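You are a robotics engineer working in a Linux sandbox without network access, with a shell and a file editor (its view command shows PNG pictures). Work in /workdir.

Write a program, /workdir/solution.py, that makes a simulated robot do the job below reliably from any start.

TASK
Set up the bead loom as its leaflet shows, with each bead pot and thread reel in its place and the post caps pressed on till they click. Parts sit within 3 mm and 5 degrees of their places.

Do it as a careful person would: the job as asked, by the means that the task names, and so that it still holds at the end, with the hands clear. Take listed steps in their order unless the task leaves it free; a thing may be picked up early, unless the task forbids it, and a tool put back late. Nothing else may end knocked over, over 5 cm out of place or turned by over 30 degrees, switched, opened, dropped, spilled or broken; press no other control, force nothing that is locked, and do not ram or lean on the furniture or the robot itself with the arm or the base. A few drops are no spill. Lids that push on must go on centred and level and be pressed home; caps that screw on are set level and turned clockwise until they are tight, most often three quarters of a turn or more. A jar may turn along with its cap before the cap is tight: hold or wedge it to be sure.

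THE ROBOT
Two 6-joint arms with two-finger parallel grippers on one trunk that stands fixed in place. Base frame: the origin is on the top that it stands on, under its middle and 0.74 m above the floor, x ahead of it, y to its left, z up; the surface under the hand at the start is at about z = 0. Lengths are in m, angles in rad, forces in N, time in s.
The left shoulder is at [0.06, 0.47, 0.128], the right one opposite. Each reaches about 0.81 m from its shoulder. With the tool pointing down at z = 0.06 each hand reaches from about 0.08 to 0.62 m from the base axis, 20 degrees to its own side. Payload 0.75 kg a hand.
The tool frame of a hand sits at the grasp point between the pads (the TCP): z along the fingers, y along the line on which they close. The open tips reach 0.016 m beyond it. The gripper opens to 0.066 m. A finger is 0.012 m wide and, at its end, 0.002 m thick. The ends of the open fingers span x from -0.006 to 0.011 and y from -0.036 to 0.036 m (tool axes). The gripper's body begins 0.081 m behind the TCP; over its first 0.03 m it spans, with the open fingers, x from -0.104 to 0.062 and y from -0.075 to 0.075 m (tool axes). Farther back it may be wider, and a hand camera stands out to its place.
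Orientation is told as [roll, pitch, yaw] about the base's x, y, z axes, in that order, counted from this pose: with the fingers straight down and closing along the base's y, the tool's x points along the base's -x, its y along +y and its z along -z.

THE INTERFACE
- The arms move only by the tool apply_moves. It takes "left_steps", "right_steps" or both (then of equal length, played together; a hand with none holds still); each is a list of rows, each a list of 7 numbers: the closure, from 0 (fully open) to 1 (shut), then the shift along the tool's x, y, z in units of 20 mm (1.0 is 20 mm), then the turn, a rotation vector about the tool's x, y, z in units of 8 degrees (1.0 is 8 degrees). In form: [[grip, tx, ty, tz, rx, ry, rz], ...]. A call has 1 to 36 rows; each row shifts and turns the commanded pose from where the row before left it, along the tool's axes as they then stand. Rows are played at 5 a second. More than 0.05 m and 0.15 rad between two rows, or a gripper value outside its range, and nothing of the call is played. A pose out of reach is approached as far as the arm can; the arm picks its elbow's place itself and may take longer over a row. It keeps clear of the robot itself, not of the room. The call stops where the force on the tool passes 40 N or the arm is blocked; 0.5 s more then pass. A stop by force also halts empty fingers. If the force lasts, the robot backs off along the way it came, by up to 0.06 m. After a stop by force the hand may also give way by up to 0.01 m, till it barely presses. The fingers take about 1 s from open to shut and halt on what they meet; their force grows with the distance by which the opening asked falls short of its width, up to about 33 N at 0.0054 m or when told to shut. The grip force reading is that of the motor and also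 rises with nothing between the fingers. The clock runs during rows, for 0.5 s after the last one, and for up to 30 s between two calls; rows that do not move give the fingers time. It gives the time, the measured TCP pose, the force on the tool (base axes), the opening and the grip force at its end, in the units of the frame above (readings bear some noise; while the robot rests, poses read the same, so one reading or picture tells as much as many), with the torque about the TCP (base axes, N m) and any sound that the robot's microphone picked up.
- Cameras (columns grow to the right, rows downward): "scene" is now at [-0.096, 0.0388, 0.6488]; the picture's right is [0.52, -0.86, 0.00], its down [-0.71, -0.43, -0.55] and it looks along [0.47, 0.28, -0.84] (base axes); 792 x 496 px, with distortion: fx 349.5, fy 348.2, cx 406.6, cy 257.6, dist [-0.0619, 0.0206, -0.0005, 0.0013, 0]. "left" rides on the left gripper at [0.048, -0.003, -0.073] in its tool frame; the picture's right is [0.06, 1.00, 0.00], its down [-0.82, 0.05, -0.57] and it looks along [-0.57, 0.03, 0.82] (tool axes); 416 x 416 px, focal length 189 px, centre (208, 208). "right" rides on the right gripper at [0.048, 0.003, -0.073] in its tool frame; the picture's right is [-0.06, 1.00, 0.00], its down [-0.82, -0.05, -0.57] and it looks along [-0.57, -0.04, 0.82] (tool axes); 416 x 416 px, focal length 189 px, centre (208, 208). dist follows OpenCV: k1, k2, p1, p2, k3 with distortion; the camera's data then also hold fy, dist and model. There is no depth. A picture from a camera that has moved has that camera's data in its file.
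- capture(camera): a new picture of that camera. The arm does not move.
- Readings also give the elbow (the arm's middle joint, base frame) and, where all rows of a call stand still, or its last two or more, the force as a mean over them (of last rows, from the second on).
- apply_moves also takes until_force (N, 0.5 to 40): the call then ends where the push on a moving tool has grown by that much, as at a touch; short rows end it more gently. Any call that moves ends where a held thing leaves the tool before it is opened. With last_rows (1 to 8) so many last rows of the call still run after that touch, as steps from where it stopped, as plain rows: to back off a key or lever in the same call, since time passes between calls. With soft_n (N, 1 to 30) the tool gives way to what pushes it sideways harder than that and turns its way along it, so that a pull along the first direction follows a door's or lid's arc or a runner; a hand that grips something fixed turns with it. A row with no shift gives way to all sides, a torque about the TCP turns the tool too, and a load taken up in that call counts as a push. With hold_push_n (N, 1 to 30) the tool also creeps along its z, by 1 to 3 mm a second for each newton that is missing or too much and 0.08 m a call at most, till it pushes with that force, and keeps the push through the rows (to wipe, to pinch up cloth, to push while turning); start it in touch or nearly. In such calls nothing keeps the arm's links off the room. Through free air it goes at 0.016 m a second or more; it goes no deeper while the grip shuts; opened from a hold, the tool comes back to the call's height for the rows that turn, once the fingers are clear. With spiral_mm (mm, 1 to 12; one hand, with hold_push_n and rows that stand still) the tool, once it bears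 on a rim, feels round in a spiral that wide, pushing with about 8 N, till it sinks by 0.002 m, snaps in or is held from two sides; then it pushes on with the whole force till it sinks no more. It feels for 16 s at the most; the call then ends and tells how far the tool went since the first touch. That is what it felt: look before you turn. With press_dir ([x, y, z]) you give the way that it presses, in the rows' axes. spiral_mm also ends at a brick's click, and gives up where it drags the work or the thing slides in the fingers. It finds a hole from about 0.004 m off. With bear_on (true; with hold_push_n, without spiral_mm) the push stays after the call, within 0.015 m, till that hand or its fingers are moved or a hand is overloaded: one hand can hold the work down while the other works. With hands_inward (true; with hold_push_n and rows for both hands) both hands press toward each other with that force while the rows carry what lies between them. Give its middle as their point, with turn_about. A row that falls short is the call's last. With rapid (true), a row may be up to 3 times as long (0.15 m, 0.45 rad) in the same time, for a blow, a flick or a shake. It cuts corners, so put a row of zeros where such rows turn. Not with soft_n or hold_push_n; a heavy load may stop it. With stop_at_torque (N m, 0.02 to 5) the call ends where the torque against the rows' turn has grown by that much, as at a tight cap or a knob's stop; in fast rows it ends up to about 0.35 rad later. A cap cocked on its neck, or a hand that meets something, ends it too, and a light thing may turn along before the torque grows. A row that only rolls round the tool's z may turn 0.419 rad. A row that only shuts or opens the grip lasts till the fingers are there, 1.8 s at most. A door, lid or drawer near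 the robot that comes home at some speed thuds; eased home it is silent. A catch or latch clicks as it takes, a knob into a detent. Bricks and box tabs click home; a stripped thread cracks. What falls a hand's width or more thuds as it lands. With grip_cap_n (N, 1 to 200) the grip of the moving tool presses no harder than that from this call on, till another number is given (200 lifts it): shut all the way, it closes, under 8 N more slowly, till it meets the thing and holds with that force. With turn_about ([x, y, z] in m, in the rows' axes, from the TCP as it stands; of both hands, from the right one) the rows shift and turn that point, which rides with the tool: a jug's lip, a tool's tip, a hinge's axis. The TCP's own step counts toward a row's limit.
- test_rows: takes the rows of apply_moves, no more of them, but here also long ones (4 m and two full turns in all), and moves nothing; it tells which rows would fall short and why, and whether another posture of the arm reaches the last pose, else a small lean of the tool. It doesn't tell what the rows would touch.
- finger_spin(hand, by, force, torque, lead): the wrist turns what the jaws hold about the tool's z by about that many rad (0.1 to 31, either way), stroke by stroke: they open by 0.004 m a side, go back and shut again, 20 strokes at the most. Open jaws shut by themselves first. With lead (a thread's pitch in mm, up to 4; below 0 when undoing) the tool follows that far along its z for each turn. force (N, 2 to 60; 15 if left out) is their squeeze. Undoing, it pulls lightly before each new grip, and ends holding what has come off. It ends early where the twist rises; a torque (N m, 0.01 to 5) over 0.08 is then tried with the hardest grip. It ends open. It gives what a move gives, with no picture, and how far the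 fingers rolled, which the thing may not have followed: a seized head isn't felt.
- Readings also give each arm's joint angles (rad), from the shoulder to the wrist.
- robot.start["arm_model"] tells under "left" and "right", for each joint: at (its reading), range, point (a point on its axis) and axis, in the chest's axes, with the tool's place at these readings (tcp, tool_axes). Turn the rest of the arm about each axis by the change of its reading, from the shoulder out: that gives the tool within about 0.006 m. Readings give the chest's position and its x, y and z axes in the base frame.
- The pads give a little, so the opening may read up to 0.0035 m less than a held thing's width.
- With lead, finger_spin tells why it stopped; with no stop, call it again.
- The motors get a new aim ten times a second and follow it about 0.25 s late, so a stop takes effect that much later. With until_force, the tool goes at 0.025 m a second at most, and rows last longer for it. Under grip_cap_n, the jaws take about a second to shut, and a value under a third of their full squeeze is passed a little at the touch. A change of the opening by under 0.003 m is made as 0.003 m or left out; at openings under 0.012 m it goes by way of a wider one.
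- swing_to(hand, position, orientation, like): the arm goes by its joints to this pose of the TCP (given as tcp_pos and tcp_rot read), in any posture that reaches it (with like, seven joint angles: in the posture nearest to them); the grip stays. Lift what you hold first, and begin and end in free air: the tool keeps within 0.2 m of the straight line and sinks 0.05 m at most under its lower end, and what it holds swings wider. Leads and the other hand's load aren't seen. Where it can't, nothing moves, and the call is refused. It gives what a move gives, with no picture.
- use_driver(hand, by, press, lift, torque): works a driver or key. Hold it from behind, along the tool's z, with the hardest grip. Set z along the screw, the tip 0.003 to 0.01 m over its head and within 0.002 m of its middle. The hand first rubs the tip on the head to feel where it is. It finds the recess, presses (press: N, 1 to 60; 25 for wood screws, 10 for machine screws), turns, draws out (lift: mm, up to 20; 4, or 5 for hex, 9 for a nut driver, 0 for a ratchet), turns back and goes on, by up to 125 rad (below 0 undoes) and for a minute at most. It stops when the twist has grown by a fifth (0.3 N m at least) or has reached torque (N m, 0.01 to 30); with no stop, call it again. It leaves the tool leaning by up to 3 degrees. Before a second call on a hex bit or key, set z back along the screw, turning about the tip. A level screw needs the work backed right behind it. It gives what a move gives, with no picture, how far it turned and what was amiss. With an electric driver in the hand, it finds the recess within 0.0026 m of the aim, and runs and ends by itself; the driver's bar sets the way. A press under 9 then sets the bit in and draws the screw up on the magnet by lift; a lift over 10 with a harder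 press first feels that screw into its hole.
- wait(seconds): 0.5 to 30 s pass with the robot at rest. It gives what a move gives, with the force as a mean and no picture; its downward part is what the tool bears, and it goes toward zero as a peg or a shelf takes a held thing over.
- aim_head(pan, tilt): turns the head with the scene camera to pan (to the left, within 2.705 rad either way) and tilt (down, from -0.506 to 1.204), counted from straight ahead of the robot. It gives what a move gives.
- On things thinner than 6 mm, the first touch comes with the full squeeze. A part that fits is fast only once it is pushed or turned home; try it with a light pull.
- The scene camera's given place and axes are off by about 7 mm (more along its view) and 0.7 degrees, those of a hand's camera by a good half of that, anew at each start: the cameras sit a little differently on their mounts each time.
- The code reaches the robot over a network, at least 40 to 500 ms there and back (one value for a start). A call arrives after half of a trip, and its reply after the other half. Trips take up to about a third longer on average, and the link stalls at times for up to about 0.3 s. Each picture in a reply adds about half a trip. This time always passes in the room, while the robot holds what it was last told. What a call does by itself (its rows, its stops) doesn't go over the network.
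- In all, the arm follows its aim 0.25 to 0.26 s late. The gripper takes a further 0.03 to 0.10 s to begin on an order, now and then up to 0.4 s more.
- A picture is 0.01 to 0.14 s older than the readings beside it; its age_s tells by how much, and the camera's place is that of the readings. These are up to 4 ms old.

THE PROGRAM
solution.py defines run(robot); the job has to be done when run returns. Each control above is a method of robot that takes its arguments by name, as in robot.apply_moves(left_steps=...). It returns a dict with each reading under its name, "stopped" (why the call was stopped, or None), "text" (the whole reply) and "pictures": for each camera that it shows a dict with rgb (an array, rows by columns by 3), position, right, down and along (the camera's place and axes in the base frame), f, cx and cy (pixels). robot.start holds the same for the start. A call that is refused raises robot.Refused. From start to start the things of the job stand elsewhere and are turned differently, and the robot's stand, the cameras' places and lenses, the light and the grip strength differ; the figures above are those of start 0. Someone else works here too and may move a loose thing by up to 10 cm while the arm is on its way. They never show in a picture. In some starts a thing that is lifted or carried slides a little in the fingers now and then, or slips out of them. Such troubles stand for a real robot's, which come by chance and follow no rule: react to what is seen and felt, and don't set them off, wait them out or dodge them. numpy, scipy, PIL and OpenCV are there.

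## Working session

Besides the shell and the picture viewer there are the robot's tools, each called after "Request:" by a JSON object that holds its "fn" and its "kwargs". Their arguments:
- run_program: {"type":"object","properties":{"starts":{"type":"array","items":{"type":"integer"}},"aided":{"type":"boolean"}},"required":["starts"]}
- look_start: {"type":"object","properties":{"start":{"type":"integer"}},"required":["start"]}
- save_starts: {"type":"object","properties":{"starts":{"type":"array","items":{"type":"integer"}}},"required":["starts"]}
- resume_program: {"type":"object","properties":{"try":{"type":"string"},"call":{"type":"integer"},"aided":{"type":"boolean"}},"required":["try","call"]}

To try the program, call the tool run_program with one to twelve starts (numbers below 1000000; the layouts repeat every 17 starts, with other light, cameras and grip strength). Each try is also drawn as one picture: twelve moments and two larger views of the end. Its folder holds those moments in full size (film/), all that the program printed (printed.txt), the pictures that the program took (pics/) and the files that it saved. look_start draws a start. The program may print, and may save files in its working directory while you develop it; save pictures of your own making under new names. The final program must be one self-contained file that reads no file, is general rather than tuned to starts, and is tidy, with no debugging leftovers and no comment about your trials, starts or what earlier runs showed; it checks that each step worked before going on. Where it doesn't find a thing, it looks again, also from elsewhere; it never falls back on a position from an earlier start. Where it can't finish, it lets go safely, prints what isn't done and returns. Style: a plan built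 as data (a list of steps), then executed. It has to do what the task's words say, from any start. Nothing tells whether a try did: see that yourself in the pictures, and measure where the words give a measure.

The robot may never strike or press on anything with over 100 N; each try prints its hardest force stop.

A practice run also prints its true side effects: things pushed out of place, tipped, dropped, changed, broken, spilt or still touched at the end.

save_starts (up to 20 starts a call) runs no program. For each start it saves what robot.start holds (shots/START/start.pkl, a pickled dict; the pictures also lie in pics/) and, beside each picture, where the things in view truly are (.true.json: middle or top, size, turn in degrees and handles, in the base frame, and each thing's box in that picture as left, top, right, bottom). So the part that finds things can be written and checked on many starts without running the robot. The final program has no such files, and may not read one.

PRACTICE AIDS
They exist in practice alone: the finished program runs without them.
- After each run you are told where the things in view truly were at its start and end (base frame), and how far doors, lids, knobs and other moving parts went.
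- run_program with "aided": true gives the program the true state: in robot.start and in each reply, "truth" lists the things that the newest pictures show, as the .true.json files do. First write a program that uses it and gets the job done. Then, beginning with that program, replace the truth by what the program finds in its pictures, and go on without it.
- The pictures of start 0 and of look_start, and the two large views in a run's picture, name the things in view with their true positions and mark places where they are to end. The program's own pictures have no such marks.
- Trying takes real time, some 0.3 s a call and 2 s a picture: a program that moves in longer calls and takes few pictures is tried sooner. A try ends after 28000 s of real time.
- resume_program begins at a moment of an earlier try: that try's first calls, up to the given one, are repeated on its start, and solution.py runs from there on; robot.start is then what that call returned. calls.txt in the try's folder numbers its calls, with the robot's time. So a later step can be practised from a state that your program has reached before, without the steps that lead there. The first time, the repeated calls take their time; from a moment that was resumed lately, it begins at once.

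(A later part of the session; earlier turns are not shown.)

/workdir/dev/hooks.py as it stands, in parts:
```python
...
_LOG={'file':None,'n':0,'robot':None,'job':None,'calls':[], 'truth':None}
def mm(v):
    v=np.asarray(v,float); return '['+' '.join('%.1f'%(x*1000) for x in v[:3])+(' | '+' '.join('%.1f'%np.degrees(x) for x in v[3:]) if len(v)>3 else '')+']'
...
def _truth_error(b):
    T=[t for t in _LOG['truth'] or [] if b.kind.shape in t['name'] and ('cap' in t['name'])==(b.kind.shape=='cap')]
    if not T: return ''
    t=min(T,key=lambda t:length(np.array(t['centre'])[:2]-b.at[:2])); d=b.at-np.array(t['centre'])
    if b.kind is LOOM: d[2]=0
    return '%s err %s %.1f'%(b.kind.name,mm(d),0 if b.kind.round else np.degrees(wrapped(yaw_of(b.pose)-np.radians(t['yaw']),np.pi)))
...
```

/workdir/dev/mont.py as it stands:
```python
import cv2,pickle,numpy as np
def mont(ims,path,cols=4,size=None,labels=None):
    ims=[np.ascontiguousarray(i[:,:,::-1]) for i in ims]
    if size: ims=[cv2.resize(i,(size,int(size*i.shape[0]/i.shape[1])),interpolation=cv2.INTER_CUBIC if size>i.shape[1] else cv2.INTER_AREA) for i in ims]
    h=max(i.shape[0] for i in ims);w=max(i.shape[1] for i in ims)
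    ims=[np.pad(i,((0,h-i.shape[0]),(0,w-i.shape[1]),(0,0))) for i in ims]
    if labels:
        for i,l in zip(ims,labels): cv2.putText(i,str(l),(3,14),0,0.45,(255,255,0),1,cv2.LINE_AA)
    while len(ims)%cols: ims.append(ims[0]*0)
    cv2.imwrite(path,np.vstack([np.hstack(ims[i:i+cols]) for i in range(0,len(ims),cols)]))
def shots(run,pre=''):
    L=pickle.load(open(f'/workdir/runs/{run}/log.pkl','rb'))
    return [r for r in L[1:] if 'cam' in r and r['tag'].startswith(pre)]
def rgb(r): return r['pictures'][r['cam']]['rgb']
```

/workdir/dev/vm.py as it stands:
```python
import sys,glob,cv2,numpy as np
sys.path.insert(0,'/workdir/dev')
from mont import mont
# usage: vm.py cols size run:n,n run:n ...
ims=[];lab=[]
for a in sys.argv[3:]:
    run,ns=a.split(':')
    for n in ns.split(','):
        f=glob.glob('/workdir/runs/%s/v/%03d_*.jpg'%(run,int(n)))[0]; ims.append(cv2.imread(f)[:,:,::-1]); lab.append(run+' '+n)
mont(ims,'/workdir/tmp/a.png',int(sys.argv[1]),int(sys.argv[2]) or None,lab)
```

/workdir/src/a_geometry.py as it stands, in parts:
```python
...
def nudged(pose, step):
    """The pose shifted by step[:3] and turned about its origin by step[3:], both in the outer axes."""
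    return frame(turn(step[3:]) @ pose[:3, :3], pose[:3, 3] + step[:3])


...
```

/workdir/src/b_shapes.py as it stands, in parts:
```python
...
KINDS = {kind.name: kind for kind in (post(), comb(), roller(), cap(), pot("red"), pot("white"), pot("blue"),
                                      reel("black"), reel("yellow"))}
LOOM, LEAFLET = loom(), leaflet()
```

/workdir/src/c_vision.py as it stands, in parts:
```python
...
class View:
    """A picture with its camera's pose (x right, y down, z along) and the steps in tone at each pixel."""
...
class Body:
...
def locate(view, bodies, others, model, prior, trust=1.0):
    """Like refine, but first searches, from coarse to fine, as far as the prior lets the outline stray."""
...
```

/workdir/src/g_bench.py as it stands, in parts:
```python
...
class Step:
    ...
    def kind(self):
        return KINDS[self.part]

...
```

```bash
cd /workdir; python3 dev/vm.py 3 0 011_start9:55,62,59,60,16,17
```

```text
(no output)
```

View /workdir/tmp/a.png

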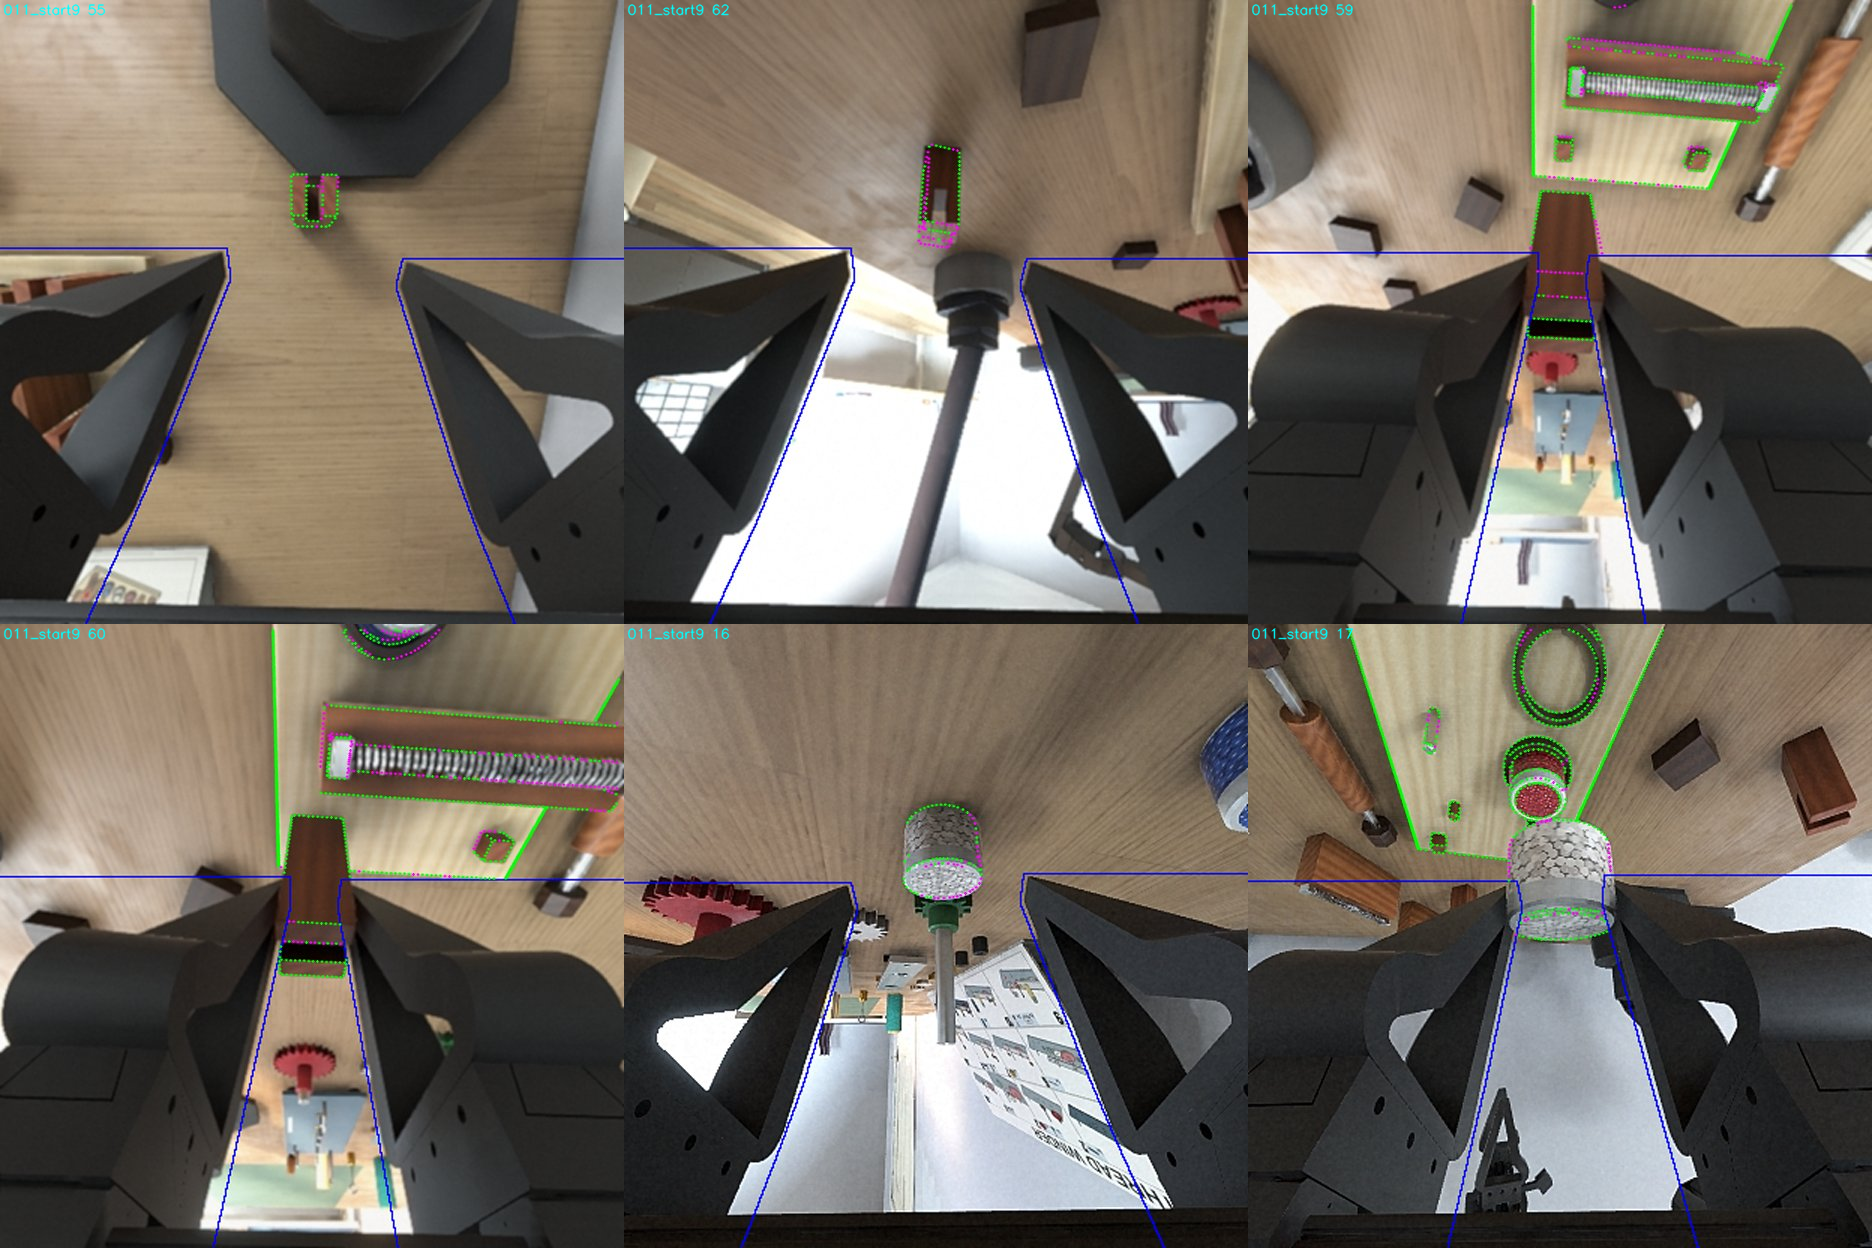

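```bash
cd /workdir; cat >> dev/load.py <<'E'
ALLK=dict(KINDS,loom=LOOM,leaflet=LEAFLET)
def load_view(run,n):
    d=pickle.load(open(glob.glob('/workdir/runs/%s/v/%03d_*.pkl'%(run,n))[0],'rb')); T=d['told']
    v=View(dict(rgb=cv2.imdecode(d['png'],1),f=d['focal'][0],fy=d['focal'][1],cx=d['centre'][0]+.5,cy=d['centre'][1]+.5,dist=d['dist'],right=T[:3,0],down=T[:3,1],along=T[:3,2],position=T[:3,3]),d['pose'])
    v.hidden=cv2.imdecode(d['hidden'],0)
    return v,[Body(ALLK[k],p) for k,p in d['bodies']],[Body(ALLK[k],p) for k,p in d['others']],d
def views_of(run,tag): return [int(os.path.basename(f)[:3]) for f in sorted(glob.glob('/workdir/runs/%s/v/*_%s.pkl'%(run,tag)))]
E
cat > dev/t14.py <<'E'
exec(open('/workdir/dev/load.py').read())
for run in sys.argv[1:]:
  for n in views_of(run,'spot'):
    v,B,O,d=load_view(run,n); p=B[0].pose; cam=v.pose
    f=locate(v,B,O,lambda x:(cam,[nudged(p,x)]),[.003,.003,.005,.02,.02,1e-4 if B[0].kind.round else .05],0.15)
    _LOG['truth']=d['truth']
    print(n,B[0].kind.name,mm(p[:3,3]),'tool lean %.0f'%np.degrees(np.arccos(-d['tool'][2,2])),mm(f.values),'sd',mm(np.sqrt(np.diag(f.spread))),'%.2f'%f.support[0],_truth_error(B[0]).split('err')[1])
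  print(d['state'][:6]*1000,d['state'][6:12]*1000)
E
python3 dev/t14.py 011_start9
```

```text
9 red pot [342.0 -101.2 14.0] tool lean 24 [-0.1 0.1 0.3 | -0.0 0.1 -0.0] sd [0.9 1.8 2.7 | 1.0 1.1 0.0] 0.84  [1.9 -1.1 0.3] 0.0
10 red pot [343.7 -101.1 14.0] tool lean 35 [-0.1 0.2 0.2 | -0.1 0.0 0.0] sd [1.5 1.8 2.2 | 1.1 1.1 0.0] 0.79  [3.6 -1.0 0.2] 0.0
11 red pot [344.6 -101.4 14.0] tool lean 36 [-0.8 0.5 0.7 | -0.1 -0.0 -0.0] sd [1.0 1.1 1.0 | 0.9 1.0 0.0] 0.68  [3.9 -0.9 0.7] 0.0
15 white pot [369.1 -179.7 14.0] tool lean 35 [-0.0 0.1 0.2 | -0.0 -0.0 -0.0] sd [1.2 2.4 2.2 | 1.1 1.1 0.0] 0.76  [-1.9 -3.6 0.2] 0.0
16 white pot [367.8 -180.2 14.0] tool lean 36 [-0.0 0.6 0.8 | -0.1 -0.0 -0.0] sd [0.7 1.7 1.4 | 1.1 1.1 0.0] 0.61  [-3.2 -3.6 0.8] 0.0
20 blue pot [458.0 -100.9 14.0] tool lean 23 [-0.5 -0.4 1.1 | 0.0 -0.1 0.0] sd [1.5 1.1 2.6 | 1.1 1.0 0.0] 0.89  [-1.5 -1.3 1.1] 0.0
21 blue pot [458.8 -100.6 14.0] tool lean 24 [-1.4 -0.9 1.9 | -0.1 -0.1 -0.0] sd [1.1 0.8 1.5 | 0.9 1.0 0.0] 0.80  [-1.6 -1.4 1.9] 0.0
25 black reel [451.0 14.4 19.0] tool lean 23 [0.1 -0.1 -0.3 | -0.0 -0.1 -0.0] sd [1.2 1.7 2.7 | 1.1 1.1 0.0] 0.87  [0.1 -1.7 -0.3] 0.0
26 black reel [450.7 13.8 19.0] tool lean 23 [0.1 -0.1 -0.1 | -0.0 -0.0 0.0] sd [0.8 1.1 1.5 | 1.0 1.0 0.0] 0.88  [-0.2 -2.3 -0.1] 0.0
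30 yellow reel [456.9 150.6 19.0] tool lean 1 [-0.0 0.1 0.3 | -0.0 -0.0 0.0] sd [0.7 1.2 3.7 | 1.1 1.1 0.0] 0.76  [0.8 -1.3 0.3] 0.0
31 yellow reel [456.5 150.2 19.0] tool lean 0 [0.0 -0.0 -0.1 | -0.1 -0.0 0.0] sd [0.5 1.0 2.2 | 1.0 1.1 0.0] 0.82  [0.6 -1.8 -0.1] 0.0
35 comb [433.6 369.6 30.0] tool lean 1 [-0.1 0.0 -1.3 | 0.1 0.1 -0.0] sd [0.5 0.6 2.2 | 1.1 1.1 0.5] 0.80  [2.5 -0.4 -1.3] -1.4
36 comb [433.2 369.0 30.0] tool lean 0 [-0.1 0.1 -1.5 | 0.2 0.1 -0.1] sd [0.5 0.6 1.3 | 1.0 1.0 0.4] 0.80  [2.1 -0.9 -1.5] -1.3
40 comb [385.0 509.1 30.0] tool lean 0 [-0.0 0.0 -0.1 | 0.1 0.1 0.0] sd [0.6 0.7 3.1 | 1.1 1.1 0.5] 0.80  [3.0 1.1 -0.1] -0.5
41 comb [385.1 508.8 30.0] tool lean 0 [-0.1 0.1 -1.6 | 0.2 0.2 0.0] sd [0.5 0.6 1.5 | 1.1 1.0 0.3] 0.81  [3.0 0.9 -1.6] -0.6
45 post [325.7 417.2 32.0] tool lean 0 [0.3 0.2 -1.1 | 0.1 -0.1 0.1] sd [1.0 0.8 3.4 | 1.0 0.9 2.1] 0.91  [2.0 0.4 -1.1] -0.3
46 post [326.1 417.3 32.0] tool lean 0 [0.3 0.2 -1.7 | 0.1 0.0 -0.1] sd [0.9 0.6 2.3 | 0.8 0.8 1.8] 0.88  [2.4 0.5 -1.7] 0.4
50 post [133.8 61.5 32.0] tool lean 24 [-0.3 0.1 -0.4 | -0.2 0.0 0.1] sd [1.6 0.8 2.2 | 0.9 0.9 2.0] 0.98  [-2.5 0.6 -0.4] -0.6
51 post [133.5 61.6 32.0] tool lean 24 [0.3 -0.2 0.3 | -0.5 -0.0 0.2] sd [1.1 0.7 1.3 | 0.8 0.8 1.8] 0.96  [-2.2 0.3 0.3] -0.9
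55 post [188.7 435.9 32.0] tool lean 24 [0.0 0.0 -0.1 | 0.0 -0.1 -0.0] sd [1.0 0.7 3.9 | 1.1 1.0 2.2] 0.67  [2.7 2.0 -0.1] -0.7
56 post [189.2 435.4 32.0] tool lean 24 [-0.1 -0.1 -0.4 | 0.0 0.0 0.0] sd [0.9 0.7 3.1 | 1.1 1.1 2.1] 0.71  [3.1 1.4 -0.4] -1.0
57 post [438.8 476.6 32.0] tool lean 11 [0.6 -0.1 -1.1 | 0.1 -0.1 -0.0] sd [1.7 0.6 3.0 | 0.9 1.0 2.1] 0.89  [1.4 0.6 -1.1] -2.4
58 post [439.8 476.5 32.0] tool lean 12 [0.8 -0.1 -2.5 | 0.1 -0.2 0.4] sd [1.3 0.5 2.0 | 0.8 0.9 1.9] 0.91  [2.7 0.4 -2.5] -2.5
62 post [70.3 157.4 32.0] tool lean 36 [0.0 0.0 0.1 | -0.0 -0.1 -0.0] sd [1.6 1.9 2.7 | 1.0 1.0 2.1] 0.53  [-2.7 -2.6 0.1] 78.8
[-18.15   5.53   2.25  40.86 -16.01 -49.  ] [ 2.89 -0.41 -6.63  2.75 -1.13 -0.19]
```

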